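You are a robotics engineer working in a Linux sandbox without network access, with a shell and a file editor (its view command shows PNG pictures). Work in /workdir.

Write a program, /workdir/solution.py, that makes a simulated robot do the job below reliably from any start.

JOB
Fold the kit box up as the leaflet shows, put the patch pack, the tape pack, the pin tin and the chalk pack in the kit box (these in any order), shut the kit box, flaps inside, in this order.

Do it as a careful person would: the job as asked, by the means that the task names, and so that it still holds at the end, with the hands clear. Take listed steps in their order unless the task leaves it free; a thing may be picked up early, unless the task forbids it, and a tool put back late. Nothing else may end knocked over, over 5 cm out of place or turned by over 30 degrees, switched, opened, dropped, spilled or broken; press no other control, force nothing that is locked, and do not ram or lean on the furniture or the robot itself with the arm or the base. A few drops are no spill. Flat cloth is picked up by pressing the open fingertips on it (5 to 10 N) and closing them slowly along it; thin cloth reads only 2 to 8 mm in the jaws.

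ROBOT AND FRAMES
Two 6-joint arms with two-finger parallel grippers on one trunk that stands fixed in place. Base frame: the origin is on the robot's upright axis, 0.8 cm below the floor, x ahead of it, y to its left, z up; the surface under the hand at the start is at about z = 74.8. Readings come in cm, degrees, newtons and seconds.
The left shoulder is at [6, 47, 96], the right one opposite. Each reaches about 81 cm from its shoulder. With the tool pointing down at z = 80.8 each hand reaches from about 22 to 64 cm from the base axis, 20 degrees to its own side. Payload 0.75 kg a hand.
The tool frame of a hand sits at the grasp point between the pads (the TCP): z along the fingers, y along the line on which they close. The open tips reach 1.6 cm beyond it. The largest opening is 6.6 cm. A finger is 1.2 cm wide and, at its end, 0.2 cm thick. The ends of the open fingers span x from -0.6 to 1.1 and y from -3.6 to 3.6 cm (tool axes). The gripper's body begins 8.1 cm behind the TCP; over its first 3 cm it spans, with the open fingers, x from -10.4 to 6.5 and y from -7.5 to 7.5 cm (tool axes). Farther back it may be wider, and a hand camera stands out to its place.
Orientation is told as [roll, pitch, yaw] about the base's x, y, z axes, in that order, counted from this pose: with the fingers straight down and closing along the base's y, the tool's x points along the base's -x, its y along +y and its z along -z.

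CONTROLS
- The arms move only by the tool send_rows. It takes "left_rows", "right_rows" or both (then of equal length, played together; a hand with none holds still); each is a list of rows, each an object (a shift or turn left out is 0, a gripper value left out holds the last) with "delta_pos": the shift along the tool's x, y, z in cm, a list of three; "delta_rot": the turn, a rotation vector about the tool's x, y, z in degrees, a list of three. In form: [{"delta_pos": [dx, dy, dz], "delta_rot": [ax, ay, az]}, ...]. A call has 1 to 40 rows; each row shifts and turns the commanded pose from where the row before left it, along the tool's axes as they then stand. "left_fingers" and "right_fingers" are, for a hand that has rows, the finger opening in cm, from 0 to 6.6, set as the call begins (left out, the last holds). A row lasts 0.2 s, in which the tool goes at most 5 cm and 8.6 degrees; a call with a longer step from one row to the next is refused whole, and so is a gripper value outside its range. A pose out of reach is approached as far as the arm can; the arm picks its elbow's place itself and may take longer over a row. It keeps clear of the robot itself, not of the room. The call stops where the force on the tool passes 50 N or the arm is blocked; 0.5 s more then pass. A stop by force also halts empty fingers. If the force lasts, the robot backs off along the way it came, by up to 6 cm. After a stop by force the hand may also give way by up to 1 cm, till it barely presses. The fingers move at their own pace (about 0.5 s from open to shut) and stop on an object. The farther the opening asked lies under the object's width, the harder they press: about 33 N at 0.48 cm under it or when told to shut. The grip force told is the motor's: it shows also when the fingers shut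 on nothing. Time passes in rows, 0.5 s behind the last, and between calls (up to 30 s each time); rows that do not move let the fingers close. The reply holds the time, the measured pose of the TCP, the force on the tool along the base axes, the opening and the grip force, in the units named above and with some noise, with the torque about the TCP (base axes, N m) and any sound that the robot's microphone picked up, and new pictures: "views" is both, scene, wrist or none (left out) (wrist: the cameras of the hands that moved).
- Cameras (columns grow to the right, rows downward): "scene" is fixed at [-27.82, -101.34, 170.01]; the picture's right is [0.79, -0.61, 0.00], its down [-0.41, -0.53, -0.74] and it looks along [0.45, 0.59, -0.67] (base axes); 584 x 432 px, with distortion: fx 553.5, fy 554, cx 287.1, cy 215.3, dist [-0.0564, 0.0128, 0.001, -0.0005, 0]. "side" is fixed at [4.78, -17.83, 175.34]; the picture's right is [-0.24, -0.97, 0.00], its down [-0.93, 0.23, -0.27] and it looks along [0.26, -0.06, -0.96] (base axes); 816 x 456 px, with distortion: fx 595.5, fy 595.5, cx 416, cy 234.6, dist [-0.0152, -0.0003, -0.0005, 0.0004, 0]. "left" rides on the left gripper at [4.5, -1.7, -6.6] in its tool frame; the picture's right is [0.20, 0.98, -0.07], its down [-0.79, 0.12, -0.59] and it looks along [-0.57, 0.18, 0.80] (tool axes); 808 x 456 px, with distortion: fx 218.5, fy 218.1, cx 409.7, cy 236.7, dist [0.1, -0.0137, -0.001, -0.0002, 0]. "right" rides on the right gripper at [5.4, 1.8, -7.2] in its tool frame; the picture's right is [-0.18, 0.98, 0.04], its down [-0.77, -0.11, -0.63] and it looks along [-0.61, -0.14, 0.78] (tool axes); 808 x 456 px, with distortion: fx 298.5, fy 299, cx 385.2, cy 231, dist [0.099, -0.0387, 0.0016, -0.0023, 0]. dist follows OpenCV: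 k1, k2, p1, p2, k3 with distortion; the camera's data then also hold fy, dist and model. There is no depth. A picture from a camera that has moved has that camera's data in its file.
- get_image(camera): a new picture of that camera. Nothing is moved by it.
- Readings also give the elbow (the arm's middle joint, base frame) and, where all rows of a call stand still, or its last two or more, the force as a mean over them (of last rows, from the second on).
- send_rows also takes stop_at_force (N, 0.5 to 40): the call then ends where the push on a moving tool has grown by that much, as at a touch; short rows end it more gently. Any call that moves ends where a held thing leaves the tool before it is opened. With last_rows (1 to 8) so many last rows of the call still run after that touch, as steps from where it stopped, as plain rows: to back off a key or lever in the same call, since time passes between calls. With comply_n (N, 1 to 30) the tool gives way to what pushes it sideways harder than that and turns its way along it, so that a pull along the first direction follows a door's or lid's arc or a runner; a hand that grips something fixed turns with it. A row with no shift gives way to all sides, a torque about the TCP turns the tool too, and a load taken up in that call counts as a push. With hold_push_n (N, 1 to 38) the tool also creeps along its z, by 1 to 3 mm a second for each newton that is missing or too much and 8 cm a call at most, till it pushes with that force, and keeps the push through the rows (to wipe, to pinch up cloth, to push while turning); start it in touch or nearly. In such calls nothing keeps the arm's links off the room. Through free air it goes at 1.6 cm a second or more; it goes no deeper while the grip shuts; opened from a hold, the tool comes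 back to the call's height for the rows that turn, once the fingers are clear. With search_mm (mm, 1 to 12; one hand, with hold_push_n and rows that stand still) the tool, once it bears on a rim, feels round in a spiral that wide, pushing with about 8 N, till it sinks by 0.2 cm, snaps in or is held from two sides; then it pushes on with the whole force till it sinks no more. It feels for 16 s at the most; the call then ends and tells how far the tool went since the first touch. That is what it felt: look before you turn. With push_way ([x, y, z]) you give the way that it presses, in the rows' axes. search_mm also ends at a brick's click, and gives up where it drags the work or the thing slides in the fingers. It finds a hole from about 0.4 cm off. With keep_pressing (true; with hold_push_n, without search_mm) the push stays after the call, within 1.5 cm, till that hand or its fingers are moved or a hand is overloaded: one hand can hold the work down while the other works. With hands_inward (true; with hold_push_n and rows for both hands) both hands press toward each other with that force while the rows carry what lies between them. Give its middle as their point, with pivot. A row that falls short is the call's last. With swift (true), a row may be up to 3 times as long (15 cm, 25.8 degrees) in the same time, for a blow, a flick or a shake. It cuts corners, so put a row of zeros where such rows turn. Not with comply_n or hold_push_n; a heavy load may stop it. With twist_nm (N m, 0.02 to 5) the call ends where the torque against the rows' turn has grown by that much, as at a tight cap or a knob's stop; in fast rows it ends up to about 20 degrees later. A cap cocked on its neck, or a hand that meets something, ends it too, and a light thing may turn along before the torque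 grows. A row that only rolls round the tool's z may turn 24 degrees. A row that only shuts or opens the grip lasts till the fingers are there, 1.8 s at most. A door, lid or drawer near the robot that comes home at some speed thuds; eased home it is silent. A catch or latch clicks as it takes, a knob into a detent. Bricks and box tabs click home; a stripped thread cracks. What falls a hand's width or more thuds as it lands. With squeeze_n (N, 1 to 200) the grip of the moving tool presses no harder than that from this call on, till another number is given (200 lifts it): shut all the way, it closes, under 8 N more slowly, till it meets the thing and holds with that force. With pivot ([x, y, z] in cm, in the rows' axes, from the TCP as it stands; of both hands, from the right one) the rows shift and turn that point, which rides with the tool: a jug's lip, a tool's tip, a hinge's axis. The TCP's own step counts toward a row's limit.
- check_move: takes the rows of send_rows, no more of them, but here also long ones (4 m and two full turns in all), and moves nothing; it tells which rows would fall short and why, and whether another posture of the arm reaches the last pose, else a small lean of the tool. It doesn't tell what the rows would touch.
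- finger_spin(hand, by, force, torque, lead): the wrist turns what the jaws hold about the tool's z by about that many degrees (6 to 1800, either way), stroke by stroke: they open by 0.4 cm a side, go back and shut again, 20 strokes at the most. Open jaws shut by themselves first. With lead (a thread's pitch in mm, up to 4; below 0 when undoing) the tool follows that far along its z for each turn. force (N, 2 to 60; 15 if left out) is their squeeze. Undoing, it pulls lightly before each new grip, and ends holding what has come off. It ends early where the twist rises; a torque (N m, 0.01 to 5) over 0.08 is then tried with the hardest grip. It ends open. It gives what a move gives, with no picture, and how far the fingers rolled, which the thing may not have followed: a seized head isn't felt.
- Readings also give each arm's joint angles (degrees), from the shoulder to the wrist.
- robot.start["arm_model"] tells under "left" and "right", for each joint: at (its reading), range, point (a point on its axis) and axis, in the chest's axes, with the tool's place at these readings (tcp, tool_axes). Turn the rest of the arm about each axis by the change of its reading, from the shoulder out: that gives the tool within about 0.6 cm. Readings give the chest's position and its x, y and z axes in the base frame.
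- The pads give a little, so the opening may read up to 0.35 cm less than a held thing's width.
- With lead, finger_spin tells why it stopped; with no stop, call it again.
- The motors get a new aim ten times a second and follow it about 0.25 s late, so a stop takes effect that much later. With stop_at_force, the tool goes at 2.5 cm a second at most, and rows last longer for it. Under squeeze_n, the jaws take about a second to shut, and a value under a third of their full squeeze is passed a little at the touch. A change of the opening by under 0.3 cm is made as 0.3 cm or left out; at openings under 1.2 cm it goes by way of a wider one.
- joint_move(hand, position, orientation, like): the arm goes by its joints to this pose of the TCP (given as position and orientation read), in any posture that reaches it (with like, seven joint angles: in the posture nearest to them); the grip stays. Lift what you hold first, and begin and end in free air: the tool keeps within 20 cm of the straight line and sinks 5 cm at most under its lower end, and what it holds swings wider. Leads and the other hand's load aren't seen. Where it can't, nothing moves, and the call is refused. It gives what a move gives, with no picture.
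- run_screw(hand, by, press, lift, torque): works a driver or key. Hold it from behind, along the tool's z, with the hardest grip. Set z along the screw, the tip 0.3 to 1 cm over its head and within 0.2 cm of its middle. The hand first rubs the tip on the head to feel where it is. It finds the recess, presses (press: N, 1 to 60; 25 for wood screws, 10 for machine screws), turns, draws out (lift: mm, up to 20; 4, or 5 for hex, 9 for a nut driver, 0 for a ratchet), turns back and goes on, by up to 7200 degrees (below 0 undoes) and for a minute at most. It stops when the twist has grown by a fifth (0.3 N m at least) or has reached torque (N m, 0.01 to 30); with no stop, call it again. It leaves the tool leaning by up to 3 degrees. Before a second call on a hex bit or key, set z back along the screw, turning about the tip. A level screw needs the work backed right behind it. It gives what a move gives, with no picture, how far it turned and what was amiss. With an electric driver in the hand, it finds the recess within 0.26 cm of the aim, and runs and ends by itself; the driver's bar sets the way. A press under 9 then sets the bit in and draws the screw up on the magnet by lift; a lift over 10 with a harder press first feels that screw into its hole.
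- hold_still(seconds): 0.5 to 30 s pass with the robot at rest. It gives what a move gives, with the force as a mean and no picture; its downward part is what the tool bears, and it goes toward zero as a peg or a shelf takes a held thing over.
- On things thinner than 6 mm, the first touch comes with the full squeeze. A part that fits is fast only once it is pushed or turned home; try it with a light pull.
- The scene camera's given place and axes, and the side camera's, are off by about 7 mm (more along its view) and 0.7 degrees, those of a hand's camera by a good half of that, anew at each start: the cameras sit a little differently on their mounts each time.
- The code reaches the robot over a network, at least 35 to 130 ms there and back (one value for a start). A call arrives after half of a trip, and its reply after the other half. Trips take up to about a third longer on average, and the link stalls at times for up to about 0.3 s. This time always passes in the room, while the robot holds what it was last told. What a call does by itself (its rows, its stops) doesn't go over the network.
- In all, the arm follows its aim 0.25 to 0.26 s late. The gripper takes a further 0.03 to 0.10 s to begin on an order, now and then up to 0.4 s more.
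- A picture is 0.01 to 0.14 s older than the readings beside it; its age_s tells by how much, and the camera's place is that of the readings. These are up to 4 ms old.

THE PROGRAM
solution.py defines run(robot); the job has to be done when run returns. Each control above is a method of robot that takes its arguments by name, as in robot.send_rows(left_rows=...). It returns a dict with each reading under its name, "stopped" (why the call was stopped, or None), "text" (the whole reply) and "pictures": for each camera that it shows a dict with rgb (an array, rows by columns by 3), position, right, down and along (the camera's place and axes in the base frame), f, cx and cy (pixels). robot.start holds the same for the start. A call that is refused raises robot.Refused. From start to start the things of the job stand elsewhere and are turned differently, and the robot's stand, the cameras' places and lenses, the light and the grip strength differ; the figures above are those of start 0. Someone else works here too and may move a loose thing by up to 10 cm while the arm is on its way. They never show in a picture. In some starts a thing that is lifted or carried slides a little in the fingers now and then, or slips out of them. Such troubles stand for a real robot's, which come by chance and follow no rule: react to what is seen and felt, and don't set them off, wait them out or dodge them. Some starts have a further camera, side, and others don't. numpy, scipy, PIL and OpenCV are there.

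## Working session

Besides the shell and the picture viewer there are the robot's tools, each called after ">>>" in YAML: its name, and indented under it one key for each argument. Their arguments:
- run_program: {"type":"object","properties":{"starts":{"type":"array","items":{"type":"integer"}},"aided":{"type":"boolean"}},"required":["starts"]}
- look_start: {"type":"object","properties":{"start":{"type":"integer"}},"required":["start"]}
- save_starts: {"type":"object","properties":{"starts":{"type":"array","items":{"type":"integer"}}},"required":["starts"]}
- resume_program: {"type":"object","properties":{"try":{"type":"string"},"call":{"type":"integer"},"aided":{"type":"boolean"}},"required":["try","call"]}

Start 0 reads:
t: 0.0
left_position: [28.7, -1.3, 97.59]
left_orientation: [0.9, 0.5, -0.3]
left_wrist_force: [0.3, 0.9, -0.5]
left_moment: [0.0, -0.01, -0.02]
left_opening: 6.61
left_gripper_force: 0.0
left_joint angles: [64.8, 40.0, 0.0, 45.5, 0.1, 95.6, 64.5]
left_elbow: [16.09, 25.4, 115.2]
right_position: [42.35, -41.79, 103.44]
right_orientation: [-0.2, 0.7, 0.1]
right_wrist_force: [-0.3, 0.3, 0.2]
right_moment: [0.03, 0.02, 0.04]
right_opening: 6.61
right_gripper_force: 0.1
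right_joint angles: [8.2, 2.1, 0.0, 92.3, -0.1, 86.3, 8.1]
right_elbow: [12.99, -46.01, 125.81]
chest position: [-0.01, 0.0, 96.01]
chest axes: [[1.0, 0.0, 0.0], [0.0, 1.0, 0.0], [0.0, 0.0, 1.0]]
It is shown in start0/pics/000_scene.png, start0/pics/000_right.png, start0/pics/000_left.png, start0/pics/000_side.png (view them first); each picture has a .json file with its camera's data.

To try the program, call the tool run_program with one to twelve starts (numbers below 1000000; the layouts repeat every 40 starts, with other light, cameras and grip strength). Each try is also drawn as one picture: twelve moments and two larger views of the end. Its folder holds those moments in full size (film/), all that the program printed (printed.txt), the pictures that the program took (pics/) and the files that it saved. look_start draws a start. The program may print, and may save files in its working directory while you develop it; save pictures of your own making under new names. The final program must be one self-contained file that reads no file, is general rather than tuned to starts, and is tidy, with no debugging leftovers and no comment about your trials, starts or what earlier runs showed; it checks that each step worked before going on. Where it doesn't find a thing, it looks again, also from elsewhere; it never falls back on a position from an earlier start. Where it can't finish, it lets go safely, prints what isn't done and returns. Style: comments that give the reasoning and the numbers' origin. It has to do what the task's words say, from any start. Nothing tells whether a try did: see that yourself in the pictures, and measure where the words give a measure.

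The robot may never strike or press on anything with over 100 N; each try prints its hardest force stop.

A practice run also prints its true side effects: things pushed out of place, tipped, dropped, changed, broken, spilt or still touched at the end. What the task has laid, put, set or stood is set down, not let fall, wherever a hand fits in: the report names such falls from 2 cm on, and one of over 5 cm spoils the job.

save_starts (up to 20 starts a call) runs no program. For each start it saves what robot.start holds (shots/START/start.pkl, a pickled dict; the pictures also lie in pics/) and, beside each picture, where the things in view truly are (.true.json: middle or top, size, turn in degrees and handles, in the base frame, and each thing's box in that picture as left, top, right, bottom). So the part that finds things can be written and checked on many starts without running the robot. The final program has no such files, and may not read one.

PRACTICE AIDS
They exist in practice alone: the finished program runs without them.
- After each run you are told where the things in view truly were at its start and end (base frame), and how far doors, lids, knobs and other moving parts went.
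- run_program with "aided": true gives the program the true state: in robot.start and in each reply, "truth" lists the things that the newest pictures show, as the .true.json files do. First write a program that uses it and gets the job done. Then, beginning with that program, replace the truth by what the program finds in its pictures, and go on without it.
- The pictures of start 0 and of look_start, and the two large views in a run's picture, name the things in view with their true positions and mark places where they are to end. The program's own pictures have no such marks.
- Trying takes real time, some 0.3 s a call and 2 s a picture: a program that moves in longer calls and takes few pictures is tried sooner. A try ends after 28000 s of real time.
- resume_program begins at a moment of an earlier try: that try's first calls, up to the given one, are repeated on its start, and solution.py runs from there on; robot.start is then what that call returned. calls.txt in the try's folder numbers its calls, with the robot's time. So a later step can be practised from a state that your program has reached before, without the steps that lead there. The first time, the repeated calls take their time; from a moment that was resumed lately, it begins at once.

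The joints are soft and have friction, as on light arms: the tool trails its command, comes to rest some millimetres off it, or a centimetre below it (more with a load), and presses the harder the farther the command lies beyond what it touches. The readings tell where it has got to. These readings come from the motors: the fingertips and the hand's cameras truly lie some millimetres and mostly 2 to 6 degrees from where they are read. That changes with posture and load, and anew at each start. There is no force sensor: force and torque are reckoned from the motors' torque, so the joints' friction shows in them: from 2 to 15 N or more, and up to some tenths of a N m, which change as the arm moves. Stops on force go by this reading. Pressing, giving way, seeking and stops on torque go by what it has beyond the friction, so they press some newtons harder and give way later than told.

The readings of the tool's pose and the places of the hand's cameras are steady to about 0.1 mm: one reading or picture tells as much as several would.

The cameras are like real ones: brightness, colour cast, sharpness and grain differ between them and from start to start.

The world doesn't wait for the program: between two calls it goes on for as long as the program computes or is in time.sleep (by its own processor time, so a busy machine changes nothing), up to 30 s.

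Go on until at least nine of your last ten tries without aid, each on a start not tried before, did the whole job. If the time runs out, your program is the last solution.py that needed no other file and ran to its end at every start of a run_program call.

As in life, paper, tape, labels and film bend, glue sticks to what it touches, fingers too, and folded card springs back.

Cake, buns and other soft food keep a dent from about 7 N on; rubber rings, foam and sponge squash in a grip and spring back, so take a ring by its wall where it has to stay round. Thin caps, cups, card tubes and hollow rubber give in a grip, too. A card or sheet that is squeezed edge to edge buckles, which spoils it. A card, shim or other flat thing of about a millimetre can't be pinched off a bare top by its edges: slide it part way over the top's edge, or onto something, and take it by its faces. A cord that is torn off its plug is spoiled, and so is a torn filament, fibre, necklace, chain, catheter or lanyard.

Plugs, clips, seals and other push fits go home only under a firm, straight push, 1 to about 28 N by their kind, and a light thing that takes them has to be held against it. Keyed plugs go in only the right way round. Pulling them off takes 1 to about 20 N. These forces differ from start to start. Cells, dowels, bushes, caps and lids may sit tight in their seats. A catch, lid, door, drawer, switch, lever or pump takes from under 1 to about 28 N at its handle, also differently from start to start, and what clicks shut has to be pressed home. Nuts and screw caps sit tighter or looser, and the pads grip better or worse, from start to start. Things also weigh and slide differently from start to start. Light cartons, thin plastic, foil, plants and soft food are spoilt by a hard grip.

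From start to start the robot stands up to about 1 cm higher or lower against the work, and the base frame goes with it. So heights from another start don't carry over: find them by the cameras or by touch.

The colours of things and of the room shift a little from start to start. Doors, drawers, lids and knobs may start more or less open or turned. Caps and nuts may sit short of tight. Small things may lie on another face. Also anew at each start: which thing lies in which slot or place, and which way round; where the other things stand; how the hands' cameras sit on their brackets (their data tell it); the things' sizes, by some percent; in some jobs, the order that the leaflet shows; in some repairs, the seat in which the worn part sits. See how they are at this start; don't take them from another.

```bash
cd /workdir; ls -laR . | head -50; cat start0/pics/*.json; nproc; free -g; python3 -c "import cv2, scipy, numpy, sys; print(cv2.__version__, scipy.__version__, numpy.__version__, sys.version)"
```

```text
.:
total 16
drwxr-xr-x  4 agent agent 4096 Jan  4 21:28 .
drwxr-xr-x 22 root  root  4096 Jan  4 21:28 ..
drwxr-xr-x  2 agent agent 4096 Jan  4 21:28 pics
drwxr-xr-x  3 agent agent 4096 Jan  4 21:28 start0

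./pics:
total 8
drwxr-xr-x 2 agent agent 4096 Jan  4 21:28 .
drwxr-xr-x 4 agent agent 4096 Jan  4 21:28 ..

./start0:
total 12
drwxr-xr-x 3 agent agent 4096 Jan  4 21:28 .
drwxr-xr-x 4 agent agent 4096 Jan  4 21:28 ..
drwxr-xr-x 2 agent agent 4096 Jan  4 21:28 pics

./start0/pics:
total 2096
drwxr-xr-x 2 agent agent   4096 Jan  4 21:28 .
drwxr-xr-x 3 agent agent   4096 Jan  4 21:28 ..
-rw-r--r-- 1 agent agent    270 Jan  1  1970 000_left.json
-rw-r--r-- 1 agent agent 516175 Jan  1  1970 000_left.png
-rw-r--r-- 1 agent agent    276 Jan  1  1970 000_right.json
-rw-r--r-- 1 agent agent 572303 Jan  1  1970 000_right.png
-rw-r--r-- 1 agent agent    277 Jan  1  1970 000_scene.json
-rw-r--r-- 1 agent agent 420156 Jan  1  1970 000_scene.png
-rw-r--r-- 1 agent agent    277 Jan  1  1970 000_side.json
-rw-r--r-- 1 agent agent 605981 Jan  1  1970 000_side.png
{"position": [24.21, -3.1, 104.2], "right": [-0.1947, 0.9768, 0.0885], "down": [0.8009, 0.1062, 0.5893], "along": [0.5663, 0.1856, -0.8031], "f": 218.5, "cx": 409.7, "cy": 236.7, "fy": 218.1, "dist": [0.1, -0.0137, -0.001, -0.0002, 0], "model": "radial", "age_s": 0.036}{"position": [37.06, -40.1, 110.55], "right": [0.1761, 0.9833, -0.0471], "down": [0.7798, -0.1101, 0.6163], "along": [0.6008, -0.1453, -0.7861], "f": 298.5, "cx": 385.2, "cy": 231.0, "fy": 299.0, "dist": [0.099, -0.0387, 0.0016, -0.0023, 0], "model": "radial", "age_s": 0.023}{"position": [-27.82, -101.34, 170.01], "right": [0.7901, -0.6129, 0.0], "down": [-0.4113, -0.5302, -0.7414], "along": [0.4544, 0.5858, -0.6711], "f": 553.5, "cx": 287.1, "cy": 215.3, "fy": 554.0, "dist": [-0.0564, 0.0128, 0.001, -0.0005, 0], "model": "radial", "age_s": 0.029}{"position": [4.78, -17.83, 175.34], "right": [-0.2381, -0.9712, 0.0], "down": [-0.9345, 0.2291, -0.2726], "along": [0.2647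, -0.0649, -0.9621], "f": 595.5, "cx": 416.0, "cy": 234.6, "fy": 595.5, "dist": [-0.0152, -0.0003, -0.0005, 0.0004, 0], "model": "radial", "age_s": 0.029}2
               total        used        free      shared  buff/cache   available
Mem:               3           0           3           0           0           3
Swap:              0           0           0
4.12.0 1.16.1 2.3.5 3.13.15 (main, Aug  5 2026, 12:25:43) [GCC 15.3.0]
```

View /workdir/start0/pics/000_scene.png

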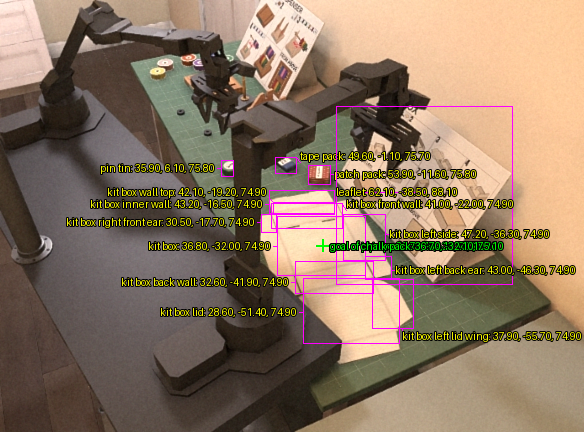

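View /workdir/start0/pics/000_side.png

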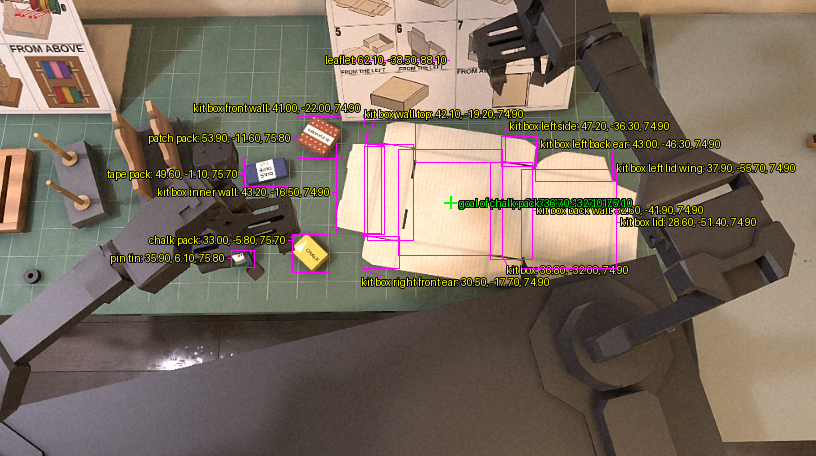

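View /workdir/start0/pics/000_left.png

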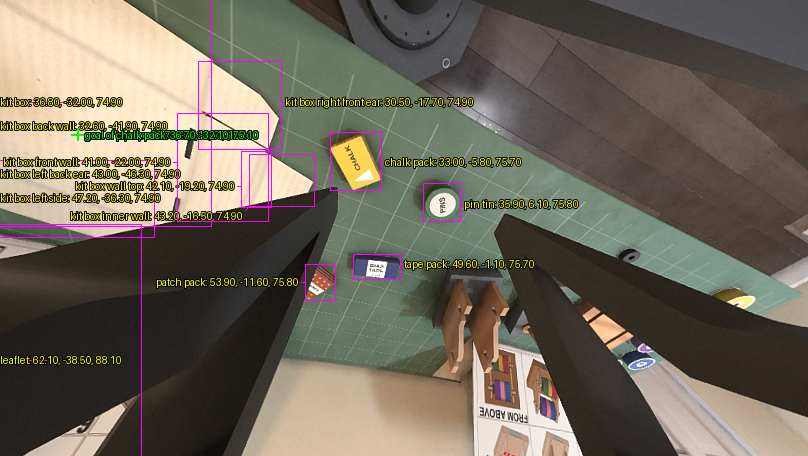

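View /workdir/start0/pics/000_right.png

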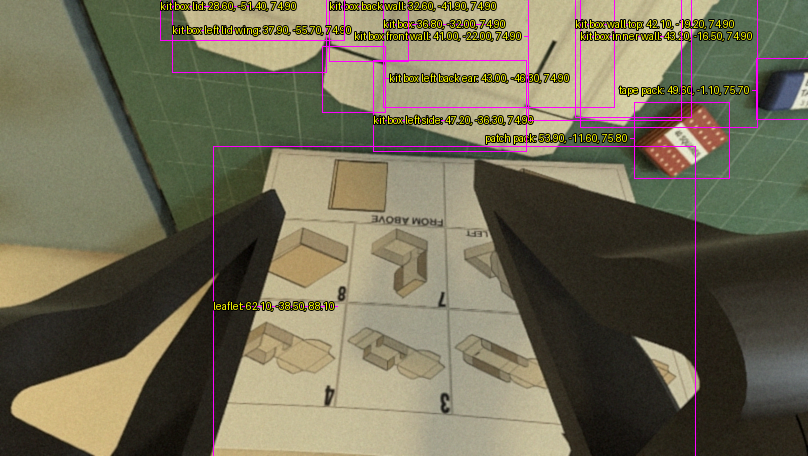

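>>> save_starts:
  starts: [0,1,2,3,4,5,6,7,8,9,10,11,12,13,14,15,16,17,18,19]

```text
shots/0: start.pkl, pics/000_scene.true.json, pics/000_right.true.json, pics/000_left.true.json, pics/000_side.true.json
shots/1: start.pkl, pics/000_scene.true.json, pics/000_right.true.json, pics/000_left.true.json, pics/000_side.true.json
shots/2: start.pkl, pics/000_scene.true.json, pics/000_right.true.json, pics/000_left.true.json, pics/000_side.true.json
shots/3: start.pkl, pics/000_scene.true.json, pics/000_right.true.json, pics/000_left.true.json, pics/000_side.true.json
shots/4: start.pkl, pics/000_scene.true.json, pics/000_right.true.json, pics/000_left.true.json, pics/000_side.true.json
shots/5: start.pkl, pics/000_scene.true.json, pics/000_right.true.json, pics/000_left.true.json, pics/000_side.true.json
shots/6: start.pkl, pics/000_scene.true.json, pics/000_right.true.json, pics/000_left.true.json, pics/000_side.true.json
shots/7: start.pkl, pics/000_scene.true.json, pics/000_right.true.json, pics/000_left.true.json, pics/000_side.true.json
shots/8: start.pkl, pics/000_scene.true.json, pics/000_right.true.json, pics/000_left.true.json, pics/000_side.true.json
shots/9: start.pkl, pics/000_scene.true.json, pics/000_right.true.json, pics/000_left.true.json, pics/000_side.true.json
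shots/10: start.pkl, pics/000_scene.true.json, pics/000_right.true.json, pics/000_left.true.json, pics/000_side.true.json
shots/11: start.pkl, pics/000_scene.true.json, pics/000_right.true.json, pics/000_left.true.json, pics/000_side.true.json
shots/12: start.pkl, pics/000_scene.true.json, pics/000_right.true.json, pics/000_left.true.json, pics/000_side.true.json
shots/13: start.pkl, pics/000_scene.true.json, pics/000_right.true.json, pics/000_left.true.json, pics/000_side.true.json
shots/14: start.pkl, pics/000_scene.true.json, pics/000_right.true.json, pics/000_left.true.json, pics/000_side.true.json
shots/15: start.pkl, pics/000_scene.true.json, pics/000_right.true.json, pics/000_left.true.json, pics/000_side.true.json
shots/16: start.pkl, pics/000_scene.true.json, pics/000_right.true.json, pics/000_left.true.json, pics/000_side.true.json
shots/17: start.pkl, pics/000_scene.true.json, pics/000_right.true.json, pics/000_left.true.json, pics/000_side.true.json
shots/18: start.pkl, pics/000_scene.true.json, pics/000_right.true.json, pics/000_left.true.json, pics/000_side.true.json
shots/19: start.pkl, pics/000_scene.true.json, pics/000_right.true.json, pics/000_left.true.json, pics/000_side.true.json
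```

```bash
cd /workdir; ls -R shots/0; cat shots/0/pics/000_side.true.json; echo; python3 -c "
import pickle
s=pickle.load(open('shots/0/start.pkl','rb'))
for k,v in s.items():
    if k=='pictures':
        for c,p in v.items(): print(c,{a:(b if a!='rgb' else b.shape) for a,b in p.items()})
    else: print(k,':',v)
"
```

```text
shots/0:
pics
start.pkl

shots/0/pics:
000_left.json
000_left.png
000_left.true.json
000_right.json
000_right.png
000_right.true.json
000_scene.json
000_scene.png
000_scene.true.json
000_side.json
000_side.png
000_side.true.json
{"time_s": 0.0, "things": [{"name": "kit box", "centre": [36.8, -32.0, 74.9], "size": [17.3, 16.3, 0.3], "yaw": 157.0, "tilt": 0, "foot_top_z": [74.8, 75.1], "box": [398, 149, 502, 255]}, {"name": "patch pack", "centre": [53.9, -11.6, 75.8], "size": [5.7, 5.7, 2.0], "yaw": 46.0, "tilt": 0, "foot_top_z": [74.8, 76.8], "box": [297, 116, 341, 158]}, {"name": "kit box inside", "top": [36.7, -32.1, 75.1], "size": [14.6, 12.6], "yaw": 157.0}, {"name": "tape pack", "centre": [49.6, -1.1, 75.7], "size": [7.5, 3.7, 1.8], "yaw": 91.0, "tilt": 0, "foot_top_z": [74.8, 76.6], "box": [244, 157, 289, 186]}, {"name": "pin tin", "centre": [35.9, 6.1, 75.8], "size": [5.0, 5.0, 2.1], "yaw": -159.0, "tilt": 0, "foot_top_z": [74.8, 76.9], "box": [231, 250, 254, 267]}, {"name": "chalk pack", "centre": [33.0, -5.8, 75.7], "size": [5.3, 3.9, 1.8], "yaw": -147.0, "tilt": 0, "foot_top_z": [74.8, 76.6], "box": [292, 234, 329, 272]}, {"name": "leaflet", "centre": [62.1, -38.5, 88.1], "size": [42.0, 19.3, 26.5], "yaw": -100.0, "tilt": 0, "foot_top_z": [74.8, 101.3], "box": [325, -3, 575, 121]}, {"name": "kit box right front ear", "centre": [30.5, -17.7, 74.9], "handles": [[31.8, -15.8, 74.9]], "moves": "turns", "axis": [0.92, -0.39, 0.0], "pivot":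 [29.3, -20.4, 74.9], "now": -0.0, "shut_open": [90.0, 0.0], "box": [361, 236, 399, 268]}, {"name": "kit box left back ear", "centre": [43.0, -46.3, 74.9], "handles": [[41.2, -47.9, 74.9]], "moves": "turns", "axis": [-0.92, 0.39, 0.0], "pivot": [44.2, -43.6, 74.9], "now": 0.0, "shut_open": [90.0, 0.0], "box": [501, 136, 536, 166]}, {"name": "kit box left side", "centre": [47.2, -36.3, 74.9], "moves": "turns", "axis": [-0.39, -0.92, 0.0], "pivot": [44.7, -35.3, 74.9], "now": -0.0, "shut_open": [90.0, 0.0], "box": [415, 123, 505, 162]}, {"name": "kit box back wall", "centre": [32.6, -41.9, 74.9], "moves": "turns", "axis": [-0.92, 0.39, 0.0], "pivot": [33.6, -39.5, 74.9], "now": -0.0, "shut_open": [90.0, 0.0], "box": [490, 162, 532, 259]}, {"name": "kit box inner wall", "centre": [43.2, -16.5, 74.9], "handles": [[43.9, -14.8, 74.9]], "moves": "turns", "axis": [0.92, -0.39, 0.0], "pivot": [42.2, -18.9, 74.9], "now": -0.0, "shut_open": [90.0, 0.0], "box": [336, 143, 381, 233]}, {"name": "kit box left lid wing", "centre": [37.9, -55.7, 74.9], "handles": [[39.0, -57.5, 74.9]], "moves": "turns", "axis": [-0.39, -0.92, 0.0], "pivot": [36.2, -54.6, 74.9], "now": 0.0, "shut_open": [90.0, 0.0], "box": [535, 151, 612, 181]}, {"name": "kit box wall top", "centre": [42.1, -19.2, 74.9], "moves": "turns", "axis": [0.92, -0.39, 0.0], "pivot": [42.0, -19.6, 74.9], "now": -0.0, "shut_open": [90.0, 0.0], "box": [364, 146, 384, 234]}, {"name": "kit box lid", "centre": [28.6, -51.4, 74.9], "moves": "turns", "axis": [-0.92, 0.39, 0.0], "pivot": [31.6, -44.4, 74.9], "now": 0.0, "shut_open": [90.0, 0.0], "box": [521, 169, 616, 268]}, {"name": "kit box front wall", "centre": [41.0, -22.0, 74.9], "moves": "turns", "axis": [0.92, -0.39, 0.0], "pivot": [39.9, -24.4, 74.9], "now": -0.0, "shut_open": [90.0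, 0.0], "box": [367, 144, 413, 240]}]}
stopped : None
text : t: 0.0
left_position: [28.7, -1.3, 97.59]
left_orientation: [0.9, 0.5, -0.3]
left_wrist_force: [0.3, 0.9, -0.5]
left_moment: [0.0, -0.01, -0.02]
left_opening: 6.61
left_gripper_force: 0.0
left_joint angles: [64.8, 40.0, 0.0, 45.5, 0.1, 95.6, 64.5]
left_elbow: [16.09, 25.4, 115.2]
right_position: [42.35, -41.79, 103.44]
right_orientation: [-0.2, 0.7, 0.1]
right_wrist_force: [-0.3, 0.3, 0.2]
right_moment: [0.03, 0.02, 0.04]
right_opening: 6.61
right_gripper_force: 0.1
right_joint angles: [8.2, 2.1, 0.0, 92.3, -0.1, 86.3, 8.1]
right_elbow: [12.99, -46.01, 125.81]
chest position: [-0.01, 0.0, 96.01]
chest axes: [[1.0, 0.0, 0.0], [0.0, 1.0, 0.0], [0.0, 0.0, 1.0]]
t : 0.0
left_position : [28.7, -1.3, 97.59]
left_orientation : [0.9, 0.5, -0.3]
left_wrist_force : [0.3, 0.9, -0.5]
left_moment : [0.0, -0.01, -0.02]
left_opening : 6.61
left_gripper_force : 0.0
left_joint angles : [64.8, 40.0, 0.0, 45.5, 0.1, 95.6, 64.5]
left_elbow : [16.09, 25.4, 115.2]
right_position : [42.35, -41.79, 103.44]
right_orientation : [-0.2, 0.7, 0.1]
right_wrist_force : [-0.3, 0.3, 0.2]
right_moment : [0.03, 0.02, 0.04]
right_opening : 6.61
right_gripper_force : 0.1
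right_joint angles : [8.2, 2.1, 0.0, 92.3, -0.1, 86.3, 8.1]
right_elbow : [12.99, -46.01, 125.81]
chest position : [-0.01, 0.0, 96.01]
chest axes : [[1.0, 0.0, 0.0], [0.0, 1.0, 0.0], [0.0, 0.0, 1.0]]
scene {'position': array([ -27.82, -101.34,  170.01]), 'right': array([ 0.7901, -0.6129,  0.    ]), 'down': array([-0.4113, -0.5302, -0.7414]), 'along': array([ 0.4544,  0.5858, -0.6711]), 'f': 553.5, 'cx': 287.1, 'cy': 215.3, 'fy': 554.0, 'dist': array([-0.0564,  0.0128,  0.001 , -0.0005,  0.    ]), 'model': 'radial', 'age_s': 0.029, 'rgb': (432, 584, 3)}
right {'position': array([ 37.06, -40.1 , 110.55]), 'right': array([ 0.1761,  0.9833, -0.0471]), 'down': array([ 0.7798, -0.1101,  0.6163]), 'along': array([ 0.6008, -0.1453, -0.7861]), 'f': 298.5, 'cx': 385.2, 'cy': 231.0, 'fy': 299.0, 'dist': array([ 0.099 , -0.0387,  0.0016, -0.0023,  0.    ]), 'model': 'radial', 'age_s': 0.023, 'rgb': (456, 808, 3)}
left {'position': array([ 24.21,  -3.1 , 104.2 ]), 'right': array([-0.1947,  0.9768,  0.0885]), 'down': array([0.8009, 0.1062, 0.5893]), 'along': array([ 0.5663,  0.1856, -0.8031]), 'f': 218.5, 'cx': 409.7, 'cy': 236.7, 'fy': 218.1, 'dist': array([ 0.1   , -0.0137, -0.001 , -0.0002,  0.    ]), 'model': 'radial', 'age_s': 0.036, 'rgb': (456, 808, 3)}
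side {'position': array([  4.78, -17.83, 175.34]), 'right': array([-0.2381, -0.9712,  0.    ]), 'down': array([-0.9345,  0.2291, -0.2726]), 'along': array([ 0.2647, -0.0649, -0.9621]), 'f': 595.5, 'cx': 416.0, 'cy': 234.6, 'fy': 595.5, 'dist': array([-0.0152, -0.0003, -0.0005,  0.0004,  0.    ]), 'model': 'radial', 'age_s': 0.029, 'rgb': (456, 816, 3)}
arm_model : {'left': {'at': [64.82, 39.97, 0.0, 45.45, 0.06, 95.63, 64.48], 'range': [[-175.0, 175.0], [-104.0, 70.0], [0.0, 0.0], [2.0, 178.0], [-175.0, 175.0], [-105.0, 126.0], [-175.0, 175.0]], 'point': [[6.0, 47.0, -4.8], [6.0, 47.0, 0.0], [6.0, 47.0, 0.0], [16.14, 25.43, 19.17], [24.63, 7.39, 20.76], [28.87, -1.63, 21.56], [28.78, -1.46, 11.09]], 'axis': [[0.0, 0.0, -1.0], [0.9049, 0.4255, 0.0], [0.0, 0.0, 0.0], [0.9049, 0.4255, 0.0], [-0.4242, 0.9021, -0.0798], [0.905, 0.4254, -0.0011], [0.0087, -0.0161, 0.9998]], 'slides': [False, False, False, False, False, False, False], 'tcp': [28.7, -1.31, 1.59], 'tool_axes': [[-1.0, 0.0051, 0.008], [0.0053, 0.9999, 0.016], [-0.0079, 0.0161, -0.9998]]}, 'right': {'at': [8.21, 2.13, 0.0, 92.32, -0.11, 86.34, 8.06], 'range': [[-175.0, 175.0], [-104.0, 70.0], [0.0, 0.0], [2.0, 178.0], [-175.0, 175.0], [-105.0, 126.0], [-175.0, 175.0]], 'point': [[6.0, -47.0, -4.81], [6.0, -47.0, 0.0], [6.0, -47.0, 0.0], [13.0, -45.99, 29.76], [32.73, -43.14, 28.2], [42.6, -41.72, 27.43], [42.46, -41.76, 16.95]], 'axis': [[0.0, 0.0, 1.0], [-0.1429, 0.9897, 0.0], [0.0, 0.0, 0.0], [-0.1429, 0.9897, 0.0], [0.9868, 0.1424, -0.0777], [-0.143, 0.9897, -0.002], [-0.0134, -0.0039, -0.9999]], 'slides': [False, False, False, False, False, False, False], 'tcp': [42.34, -41.8, 7.45], 'tool_axes': [[-0.9999, -0.0019, 0.0126], [-0.002, 1.0, -0.0039], [-0.0126, -0.0039, -0.9999]]}}
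```

```bash
cd /workdir; python3 -c "
import pickle,json,glob
for i in range(20):
    s=pickle.load(open(f'shots/{i}/start.pkl','rb'))
    T={}
    for f in glob.glob(f'shots/{i}/pics/*.true.json'):
        for t in json.load(open(f))['things']: T[t['name']]=t
    print(i,list(s['pictures']),s['left_position'],s['right_position'], s['arm_model']['left']['point'][1], s['chest position'])
    for n in ['kit box','kit box inside','leaflet','patch pack','tape pack','pin tin','chalk pack']:
        t=T.get(n)
        if t: print('   ',n,t.get('centre',t.get('top')),t['size'],t['yaw'],t.get('tilt'))
    if i<3: print(list(T))
"
python3 -c "
from PIL import Image
import numpy as np
for cam in ['side','scene']:
  for k in range(2):
    ims=[Image.open(f'/workdir/shots/{i}/pics/000_{cam}.png').convert('RGB') for i in range(k*10,k*10+10)]
    print([i.size for i in ims])
    W,H=(612,342) if cam=='side' else (584,432)
    M=Image.new('RGB',(W*3,H*4))
    for j,im in enumerate(ims): M.paste(im.resize((W,H)),((j%3)*W,(j//3)*H))
    M.save(f'/workdir/pics/m_{cam}{k}.png')
"
```

```text
0 ['scene', 'right', 'left', 'side'] [28.7, -1.3, 97.59] [42.35, -41.79, 103.44] [6.0, 47.0, 0.0] [-0.01, 0.0, 96.01]
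    kit box [36.8, -32.0, 74.9] [17.3, 16.3, 0.3] 157.0 0
    kit box inside [36.7, -32.1, 75.1] [14.6, 12.6] 157.0 None
    leaflet [62.1, -38.5, 88.1] [42.0, 19.3, 26.5] -100.0 0
    patch pack [53.9, -11.6, 75.8] [5.7, 5.7, 2.0] 46.0 0
    tape pack [49.6, -1.1, 75.7] [7.5, 3.7, 1.8] 91.0 0
    pin tin [35.9, 6.1, 75.8] [5.0, 5.0, 2.1] -159.0 0
    chalk pack [33.0, -5.8, 75.7] [5.3, 3.9, 1.8] -147.0 0
['kit box', 'patch pack', 'kit box inside', 'tape pack', 'pin tin', 'chalk pack', 'leaflet', 'kit box right front ear', 'kit box left back ear', 'kit box left side', 'kit box back wall', 'kit box inner wall', 'kit box left lid wing', 'kit box wall top', 'kit box lid', 'kit box front wall']
1 ['scene', 'right', 'left', 'side'] [28.32, 5.45, 104.74] [44.84, -29.23, 97.64] [6.0, 47.0, 0.0] [-0.0, -0.0, 95.99]
    kit box [36.5, -26.4, 73.4] [17.3, 16.3, 0.3] 165.0 0
    kit box inside [36.4, -26.5, 73.6] [14.6, 12.6] 165.0 None
    leaflet [62.8, -26.4, 86.6] [42.0, 19.3, 26.5] -102.0 0
    patch pack [54.2, 13.0, 74.3] [5.2, 5.2, 2.0] -117.0 0
    tape pack [47.8, 7.9, 74.2] [7.5, 3.8, 1.8] -12.0 0
    pin tin [30.7, 6.1, 74.3] [4.4, 4.4, 2.0] 36.0 0
    chalk pack [37.5, -3.2, 74.2] [4.9, 3.6, 1.9] 74.0 0
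['kit box', 'patch pack', 'kit box inside', 'tape pack', 'pin tin', 'chalk pack', 'leaflet', 'kit box left side', 'kit box left back ear', 'kit box left front ear', 'kit box back wall', 'kit box front wall', 'kit box wall top', 'kit box inner wall', 'kit box right side', 'kit box left lid wing']
2 ['scene', 'right', 'left', 'side'] [33.77, 10.07, 99.97] [36.47, -20.3, 104.17] [6.0, 47.0, 0.0] [-0.01, -0.01, 96.0]
    kit box [35.9, -30.5, 73.3] [17.3, 16.3, 0.3] 158.0 0
    kit box inside [35.8, -30.6, 73.5] [14.6, 12.6] 158.0 None
    patch pack [40.0, -4.7, 74.1] [5.2, 5.2, 1.8] 81.0 0
    tape pack [50.2, 9.5, 74.1] [8.3, 4.1, 1.8] 95.0 0
    pin tin [42.8, 16.6, 74.2] [4.4, 4.4, 2.1] 48.0 0
    chalk pack [50.6, -8.3, 74.1] [5.0, 3.7, 1.8] 157.0 0
['kit box', 'patch pack', 'kit box inside', 'tape pack', 'pin tin', 'chalk pack', 'side wall', 'kit box front wall', 'kit box wall top', 'kit box inner wall', 'kit box right front ear', 'kit box right side', 'kit box left front ear', 'slotted block', 'kit box left side']
3 ['scene', 'right', 'left', 'side'] [37.97, 17.25, 98.47] [31.58, -15.63, 107.16] [6.0, 47.0, 0.0] [0.01, 0.0, 96.0]
    kit box [39.1, -20.7, 73.8] [17.3, 16.3, 0.3] -166.0 0
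    kit box inside [39.2, -20.9, 74.0] [14.6, 12.6] -166.0 None
    patch pack [42.5, 11.8, 74.7] [5.1, 5.1, 2.1] 136.0 0
    tape pack [41.3, 24.5, 74.5] [7.9, 3.9, 1.7] -87.0 0
    pin tin [64.2, 9.2, 74.7] [4.7, 4.7, 2.0] -92.0 0
    chalk pack [32.9, 10.2, 74.6] [5.4, 3.9, 1.8] 158.0 0
4 ['scene', 'right', 'left', 'side'] [32.32, 14.2, 104.75] [33.2, -11.73, 104.74] [6.0, 47.0, 0.0] [-0.01, 0.02, 96.0]
    kit box [40.8, -18.9, 74.5] [17.3, 16.3, 0.3] 170.0 0
    kit box inside [40.8, -19.1, 74.6] [14.6, 12.6] 170.0 None
    patch pack [35.4, 16.0, 75.4] [5.6, 5.6, 2.1] -98.0 0
    tape pack [35.5, 5.6, 75.2] [8.0, 4.0, 1.8] -8.0 0
    pin tin [52.3, 8.3, 75.3] [5.0, 5.0, 1.9] 110.0 0
    chalk pack [54.8, 22.4, 75.3] [5.2, 3.8, 1.9] -14.0 0
5 ['scene', 'right', 'left', 'side'] [34.28, 23.97, 102.0] [33.36, -11.3, 105.01] [6.0, 47.0, 0.0] [-0.02, -0.0, 95.99]
    kit box [42.7, -12.5, 75.1] [17.3, 16.3, 0.3] 160.0 0
    kit box inside [42.6, -12.6, 75.3] [14.6, 12.6] 160.0 None
    patch pack [47.2, 18.7, 75.9] [5.1, 5.1, 1.9] 76.0 0
    tape pack [53.5, 31.0, 75.8] [8.0, 4.0, 1.8] -157.0 0
    pin tin [38.8, 21.2, 76.0] [5.0, 5.0, 2.1] -86.0 0
    chalk pack [37.7, 10.1, 75.8] [5.1, 3.7, 1.8] 64.0 0
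6 ['scene', 'right', 'left', 'side'] [34.87, 4.88, 100.32] [31.28, -32.8, 102.66] [6.0, 47.0, 0.0] [0.0, 0.0, 96.0]
    kit box [37.3, -30.7, 73.3] [17.3, 16.3, 0.3] 146.0 0
    kit box inside [37.2, -30.9, 73.4] [14.6, 12.6] 146.0 None
    patch pack [52.6, -5.4, 74.1] [5.3, 5.3, 1.9] -117.0 0
    tape pack [62.0, -10.4, 74.0] [7.8, 3.9, 1.8] 35.0 0
    pin tin [44.3, 7.6, 74.1] [4.7, 4.7, 1.8] 90.0 0
    chalk pack [38.5, -2.9, 74.0] [5.0, 3.6, 1.8] -78.0 0
7 ['scene', 'right', 'left', 'side'] [37.07, 29.86, 107.56] [34.96, -4.1, 102.05] [6.0, 47.0, 0.0] [0.01, -0.0, 95.99]
    kit box [46.0, -13.9, 74.5] [17.3, 16.3, 0.3] -177.0 0
    kit box inside [46.0, -14.0, 74.6] [14.6, 12.6] -177.0 None
    patch pack [32.3, 20.3, 75.3] [5.5, 5.5, 1.9] -45.0 0
    tape pack [41.9, 31.8, 75.2] [7.5, 3.8, 1.7] 143.0 0
    pin tin [30.7, 7.2, 75.3] [4.8, 4.8, 1.9] 177.0 0
    chalk pack [54.9, 25.2, 75.2] [5.2, 3.8, 1.8] 154.0 0
8 ['scene', 'right', 'left', 'side'] [32.3, 14.24, 104.87] [33.84, -9.6, 102.35] [6.0, 47.0, 0.0] [0.0, 0.0, 95.99]
    kit box [31.3, -16.1, 73.9] [17.3, 16.3, 0.3] 158.0 0
    kit box inside [31.2, -16.2, 74.0] [14.6, 12.6] 158.0 None
    patch pack [26.4, 16.4, 74.7] [5.1, 5.1, 1.9] -178.0 0
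    tape pack [55.7, -0.6, 74.7] [8.3, 4.1, 1.9] -162.0 0
    pin tin [40.0, 12.7, 74.8] [4.5, 4.5, 2.1] -135.0 0
    chalk pack [56.6, 11.6, 74.6] [5.1, 3.7, 1.8] -81.0 0
9 ['scene', 'right', 'left', 'side'] [36.11, 21.0, 103.93] [37.71, -17.54, 97.71] [6.0, 47.0, 0.0] [-0.01, 0.02, 95.99]
    kit box [37.7, -17.7, 73.3] [17.3, 16.3, 0.3] -179.0 0
    kit box inside [37.7, -17.9, 73.4] [14.6, 12.6] -179.0 None
    patch pack [47.9, 7.0, 74.2] [5.5, 5.5, 2.0] -89.0 0
    tape pack [58.4, 16.3, 74.1] [8.3, 4.1, 1.9] 94.0 0
    pin tin [38.1, 20.8, 74.1] [4.6, 4.6, 1.9] 155.0 0
    chalk pack [34.9, 8.1, 74.1] [5.2, 3.8, 1.8] -49.0 0
10 ['scene', 'right', 'left', 'side'] [36.3, 20.52, 97.74] [27.68, -7.96, 104.31] [6.0, 47.0, 0.0] [0.0, -0.0, 96.01]
    kit box [41.6, -17.6, 74.0] [17.3, 16.3, 0.3] 172.0 0
    kit box inside [41.6, -17.7, 74.1] [14.6, 12.6] 172.0 None
    patch pack [37.7, 22.1, 74.8] [5.7, 5.7, 2.0] -26.0 0
    tape pack [41.1, 5.8, 74.7] [8.1, 4.0, 1.8] -18.0 0
    pin tin [31.1, 10.9, 74.8] [4.5, 4.5, 2.1] 168.0 0
    chalk pack [52.2, 15.5, 74.7] [5.5, 4.0, 1.8] -151.0 0
11 ['scene', 'right', 'left', 'side'] [34.28, 8.04, 103.3] [41.36, -31.29, 104.06] [6.0, 47.0, 0.0] [0.02, -0.0, 95.99]
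    kit box [38.6, -27.0, 73.2] [17.3, 16.3, 0.3] -171.0 0
    kit box inside [38.6, -27.2, 73.3] [14.6, 12.6] -171.0 None
    leaflet [67.7, -29.5, 86.3] [42.0, 19.3, 26.5] -98.0 0
    patch pack [41.4, 3.2, 74.0] [5.1, 5.1, 2.1] 110.0 0
    tape pack [56.9, 1.1, 73.9] [8.0, 4.0, 1.7] -42.0 0
    pin tin [33.9, 17.5, 74.1] [4.8, 4.8, 2.1] -14.0 0
    chalk pack [31.4, -0.7, 73.9] [5.6, 4.1, 1.8] -146.0 0
12 ['scene', 'right', 'left', 'side'] [32.8, 13.04, 102.93] [35.14, -22.58, 107.77] [6.0, 47.0, 0.0] [-0.02, -0.0, 96.0]
    kit box [28.0, -21.8, 74.5] [17.3, 16.3, 0.3] 164.0 0
    kit box inside [28.0, -21.9, 74.6] [14.6, 12.6] 164.0 None
    leaflet [58.7, -31.5, 87.6] [42.0, 19.3, 26.5] -100.0 0
    patch pack [40.2, 22.3, 75.4] [5.7, 5.7, 2.1] -84.0 0
    tape pack [44.9, -2.0, 75.3] [7.4, 3.7, 1.8] 87.0 0
    pin tin [39.5, 7.2, 75.3] [4.4, 4.4, 2.0] -121.0 0
    chalk pack [32.8, 17.4, 75.3] [5.1, 3.7, 1.8] -164.0 0
13 ['scene', 'right', 'left', 'side'] [18.81, 46.99, 91.4] [18.76, -47.01, 91.37] [6.0, 47.0, 0.0] [-0.0, -0.0, 96.01]
    kit box [40.2, -2.6, 73.6] [17.3, 16.3, 0.3] -156.0 0
    kit box inside [40.3, -2.8, 73.8] [14.6, 12.6] -156.0 None
    leaflet [22.2, 87.4, 86.7] [42.0, 19.3, 26.5] -56.0 0
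    patch pack [23.8, 29.4, 74.4] [5.4, 5.4, 1.9] -35.0 0
    tape pack [42.2, 33.9, 74.3] [8.2, 4.1, 1.7] 158.0 0
    pin tin [23.2, 18.1, 74.5] [4.8, 4.8, 2.2] -176.0 0
    chalk pack [29.3, 39.1, 74.3] [5.2, 3.8, 1.8] -115.0 0
14 ['scene', 'right', 'left', 'side'] [40.63, 20.23, 99.44] [38.68, -15.36, 97.89] [6.0, 47.0, 0.0] [0.0, -0.01, 95.99]
    kit box [47.5, -18.8, 73.6] [17.3, 16.3, 0.3] -173.0 0
    kit box inside [47.5, -18.9, 73.7] [14.6, 12.6] -173.0 None
    patch pack [35.5, 18.1, 74.4] [5.9, 5.9, 1.9] 99.0 0
    tape pack [46.5, 9.6, 74.4] [7.5, 3.7, 1.9] -58.0 0
    pin tin [46.1, 23.5, 74.4] [4.9, 4.9, 1.9] 120.0 0
    chalk pack [57.6, 14.5, 74.5] [5.6, 4.1, 2.1] 178.0 0
15 ['scene', 'right', 'left', 'side'] [34.54, 7.08, 102.7] [41.59, -29.38, 103.64] [6.0, 47.0, 0.0] [-0.0, 0.01, 96.02]
    kit box [34.8, -26.0, 74.6] [17.3, 16.3, 0.3] 172.0 0
    kit box inside [34.7, -26.1, 74.7] [14.6, 12.6] 172.0 None
    leaflet [64.1, -32.0, 87.7] [42.0, 19.3, 26.5] -103.0 0
    patch pack [37.2, 22.2, 75.5] [5.4, 5.4, 2.1] 22.0 0
    tape pack [36.3, 0.6, 75.3] [8.1, 4.0, 1.8] 25.0 0
    pin tin [54.2, 9.2, 75.4] [4.7, 4.7, 2.0] -153.0 0
    chalk pack [46.0, 3.3, 75.4] [5.0, 3.7, 2.0] 138.0 0
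16 ['scene', 'right', 'left', 'side'] [33.64, 10.55, 103.27] [31.68, -15.65, 107.54] [6.0, 47.0, 0.0] [-0.01, -0.0, 96.0]
    kit box [39.7, -24.1, 74.2] [17.3, 16.3, 0.3] 161.0 0
    kit box inside [39.6, -24.3, 74.3] [14.6, 12.6] 161.0 None
    patch pack [31.9, -0.3, 75.0] [5.8, 5.8, 1.9] 6.0 0
    tape pack [54.1, 15.1, 74.9] [8.2, 4.1, 1.7] -68.0 0
    pin tin [33.1, 12.0, 75.0] [5.0, 5.0, 1.9] 61.0 0
    chalk pack [47.9, 8.7, 74.9] [5.0, 3.7, 1.9] 109.0 0
17 ['scene', 'right', 'left', 'side'] [34.41, 23.76, 107.48] [33.28, -11.46, 100.72] [6.0, 47.0, 0.0] [0.01, -0.0, 96.01]
    kit box [46.1, -11.0, 74.6] [17.3, 16.3, 0.3] -170.0 0
    kit box inside [46.2, -11.1, 74.8] [14.6, 12.6] -170.0 None
    patch pack [29.5, 30.6, 75.4] [5.9, 5.9, 1.9] 13.0 0
    tape pack [46.5, 15.2, 75.3] [7.8, 3.9, 1.7] 87.0 0
    pin tin [31.8, 9.7, 75.5] [4.7, 4.7, 2.0] -103.0 0
    chalk pack [41.4, 24.5, 75.5] [5.3, 3.9, 2.0] 78.0 0
18 ['scene', 'right', 'left', 'side'] [32.82, 12.93, 102.45] [39.07, -20.55, 101.19] [6.0, 47.0, 0.0] [0.01, -0.01, 95.99]
    kit box [34.5, -20.8, 73.2] [17.3, 16.3, 0.3] 154.0 0
    kit box inside [34.4, -21.0, 73.4] [14.6, 12.6] 154.0 None
    leaflet [61.1, -21.2, 86.3] [42.0, 19.3, 26.5] -104.0 0
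    patch pack [36.9, 8.1, 74.0] [5.2, 5.2, 1.9] 61.0 0
    tape pack [46.3, 2.1, 74.0] [8.0, 4.0, 1.9] 46.0 0
    pin tin [37.3, 26.7, 74.1] [4.9, 4.9, 2.1] 65.0 0
    chalk pack [51.7, 10.5, 74.1] [4.8, 3.5, 2.0] 69.0 0
19 ['scene', 'right', 'left', 'side'] [35.18, 22.54, 103.61] [34.28, -7.94, 97.7] [6.0, 47.0, 0.0] [0.0, -0.01, 96.0]
    kit box [35.6, -14.2, 74.2] [17.3, 16.3, 0.3] 165.0 0
    kit box inside [35.6, -14.4, 74.3] [14.6, 12.6] 165.0 None
    patch pack [47.4, 33.2, 75.0] [5.2, 5.2, 2.0] 114.0 0
    tape pack [58.4, 13.6, 74.9] [7.9, 3.9, 1.7] 92.0 0
    pin tin [33.9, 19.2, 75.1] [4.4, 4.4, 2.1] -66.0 0
    chalk pack [47.8, 23.6, 75.0] [5.1, 3.7, 1.8] 128.0 0
[(816, 456), (816, 456), (816, 456), (816, 456), (816, 456), (816, 456), (816, 456), (816, 456), (816, 456), (816, 456)]
[(816, 456), (816, 456), (816, 456), (816, 456), (816, 456), (816, 456), (816, 456), (816, 456), (816, 456), (816, 456)]
[(584, 432), (584, 432), (584, 432), (584, 432), (584, 432), (584, 432), (584, 432), (584, 432), (584, 432), (584, 432)]
[(584, 432), (584, 432), (584, 432), (584, 432), (584, 432), (584, 432), (584, 432), (584, 432), (584, 432), (584, 432)]
```

View /workdir/pics/m_side0.png

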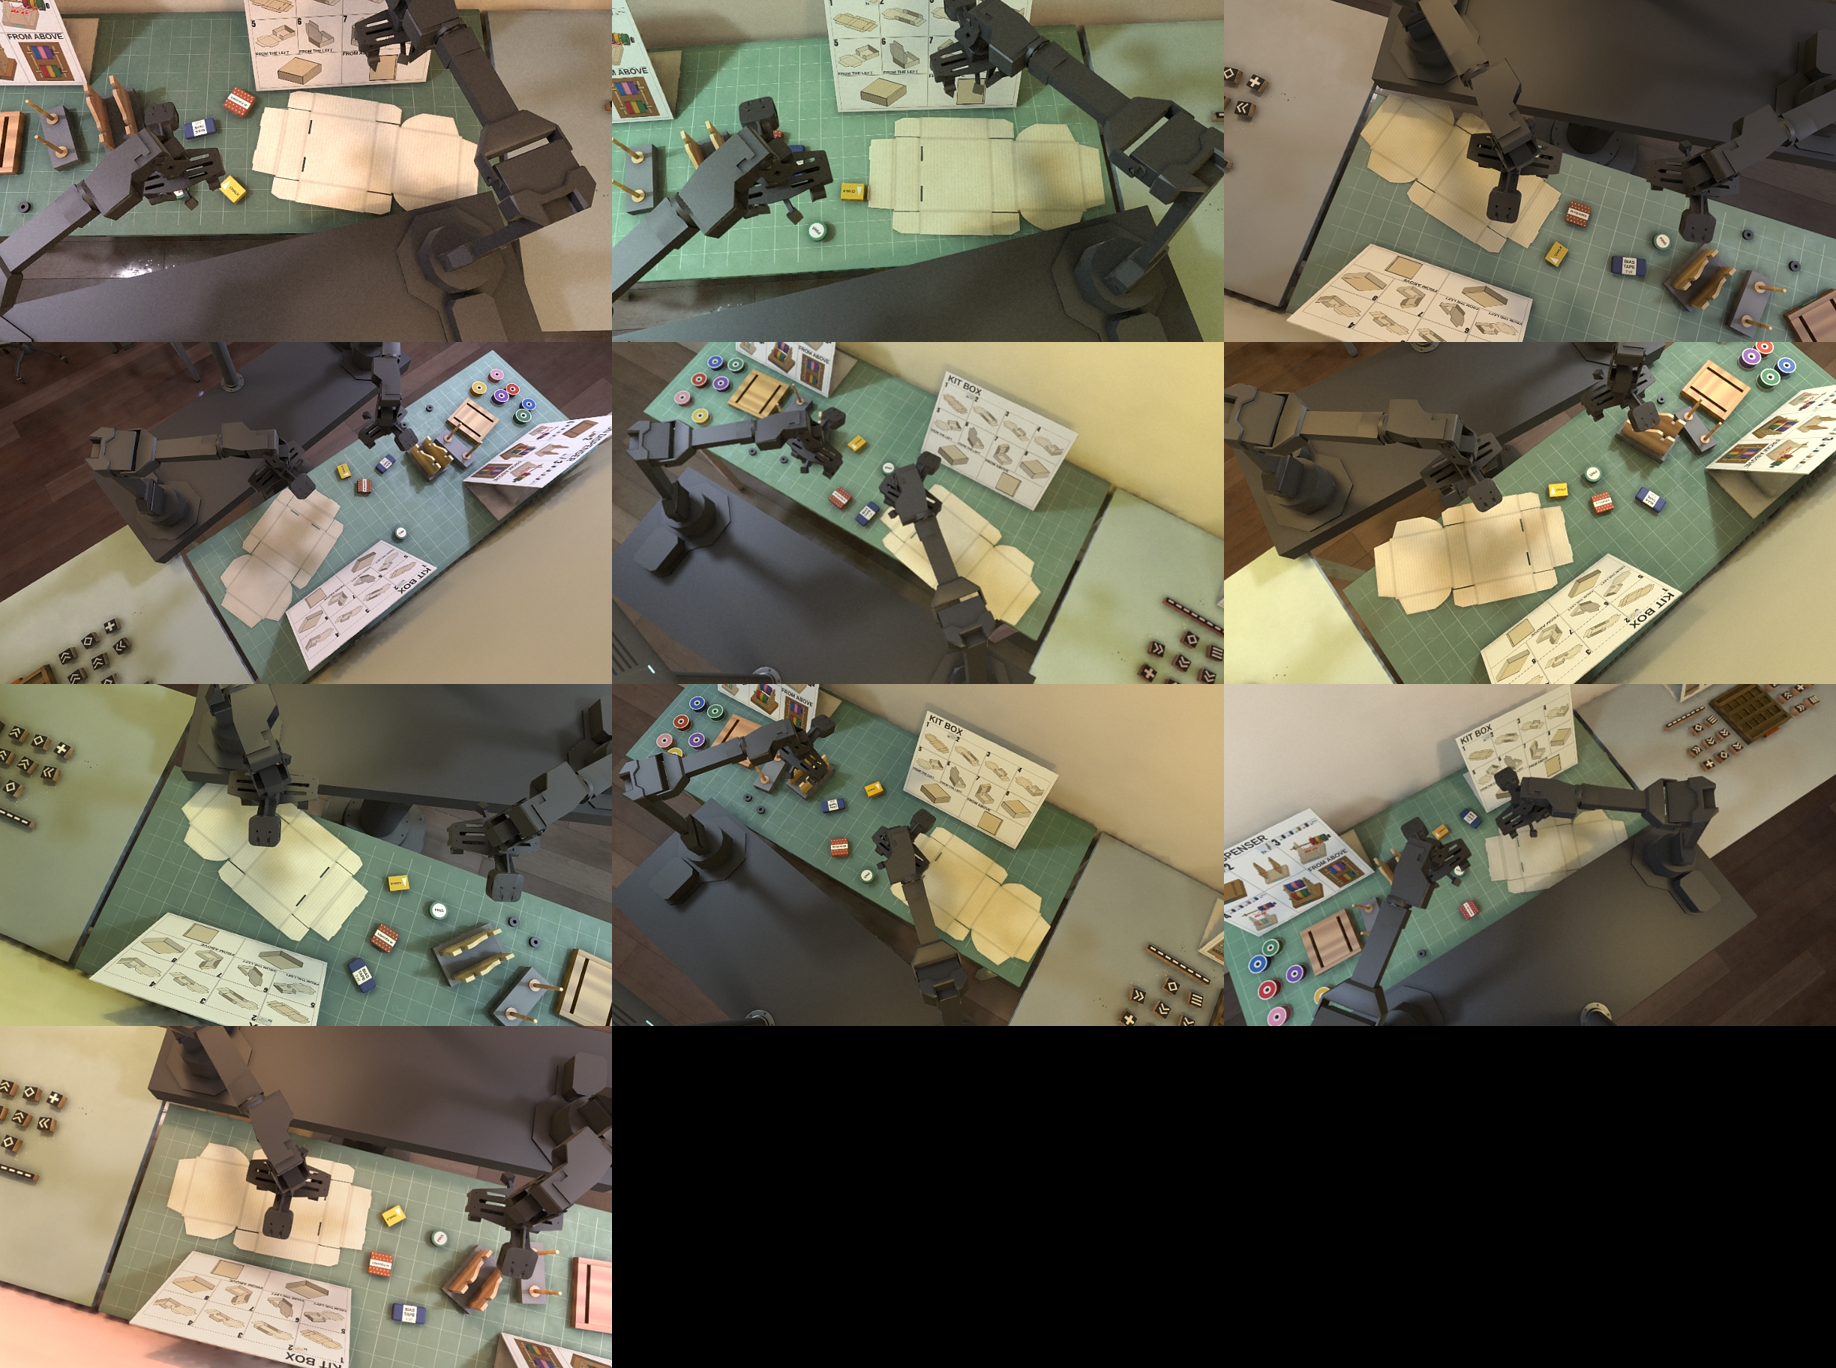

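>>> save_starts:
  starts: [20,21,22,23,24,25,26,27,28,29,30,31,32,33,34,35,36,37,38,39]

```text
shots/20: start.pkl, pics/000_scene.true.json, pics/000_right.true.json, pics/000_left.true.json, pics/000_side.true.json
shots/21: start.pkl, pics/000_scene.true.json, pics/000_right.true.json, pics/000_left.true.json, pics/000_side.true.json
shots/22: start.pkl, pics/000_scene.true.json, pics/000_right.true.json, pics/000_left.true.json, pics/000_side.true.json
shots/23: start.pkl, pics/000_scene.true.json, pics/000_right.true.json, pics/000_left.true.json, pics/000_side.true.json
shots/24: start.pkl, pics/000_scene.true.json, pics/000_right.true.json, pics/000_left.true.json, pics/000_side.true.json
shots/25: start.pkl, pics/000_scene.true.json, pics/000_right.true.json, pics/000_left.true.json, pics/000_side.true.json
shots/26: start.pkl, pics/000_scene.true.json, pics/000_right.true.json, pics/000_left.true.json, pics/000_side.true.json
shots/27: start.pkl, pics/000_scene.true.json, pics/000_right.true.json, pics/000_left.true.json, pics/000_side.true.json
shots/28: start.pkl, pics/000_scene.true.json, pics/000_right.true.json, pics/000_left.true.json, pics/000_side.true.json
shots/29: start.pkl, pics/000_scene.true.json, pics/000_right.true.json, pics/000_left.true.json, pics/000_side.true.json
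shots/30: start.pkl, pics/000_scene.true.json, pics/000_right.true.json, pics/000_left.true.json, pics/000_side.true.json
shots/31: start.pkl, pics/000_scene.true.json, pics/000_right.true.json, pics/000_left.true.json, pics/000_side.true.json
shots/32: start.pkl, pics/000_scene.true.json, pics/000_right.true.json, pics/000_left.true.json, pics/000_side.true.json
shots/33: start.pkl, pics/000_scene.true.json, pics/000_right.true.json, pics/000_left.true.json, pics/000_side.true.json
shots/34: start.pkl, pics/000_scene.true.json, pics/000_right.true.json, pics/000_left.true.json, pics/000_side.true.json
shots/35: start.pkl, pics/000_scene.true.json, pics/000_right.true.json, pics/000_left.true.json, pics/000_side.true.json
shots/36: start.pkl, pics/000_scene.true.json, pics/000_right.true.json, pics/000_left.true.json, pics/000_side.true.json
shots/37: start.pkl, pics/000_scene.true.json, pics/000_right.true.json, pics/000_left.true.json, pics/000_side.true.json
shots/38: start.pkl, pics/000_scene.true.json, pics/000_right.true.json, pics/000_left.true.json, pics/000_side.true.json
shots/39: start.pkl, pics/000_scene.true.json, pics/000_right.true.json, pics/000_left.true.json, pics/000_side.true.json
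```

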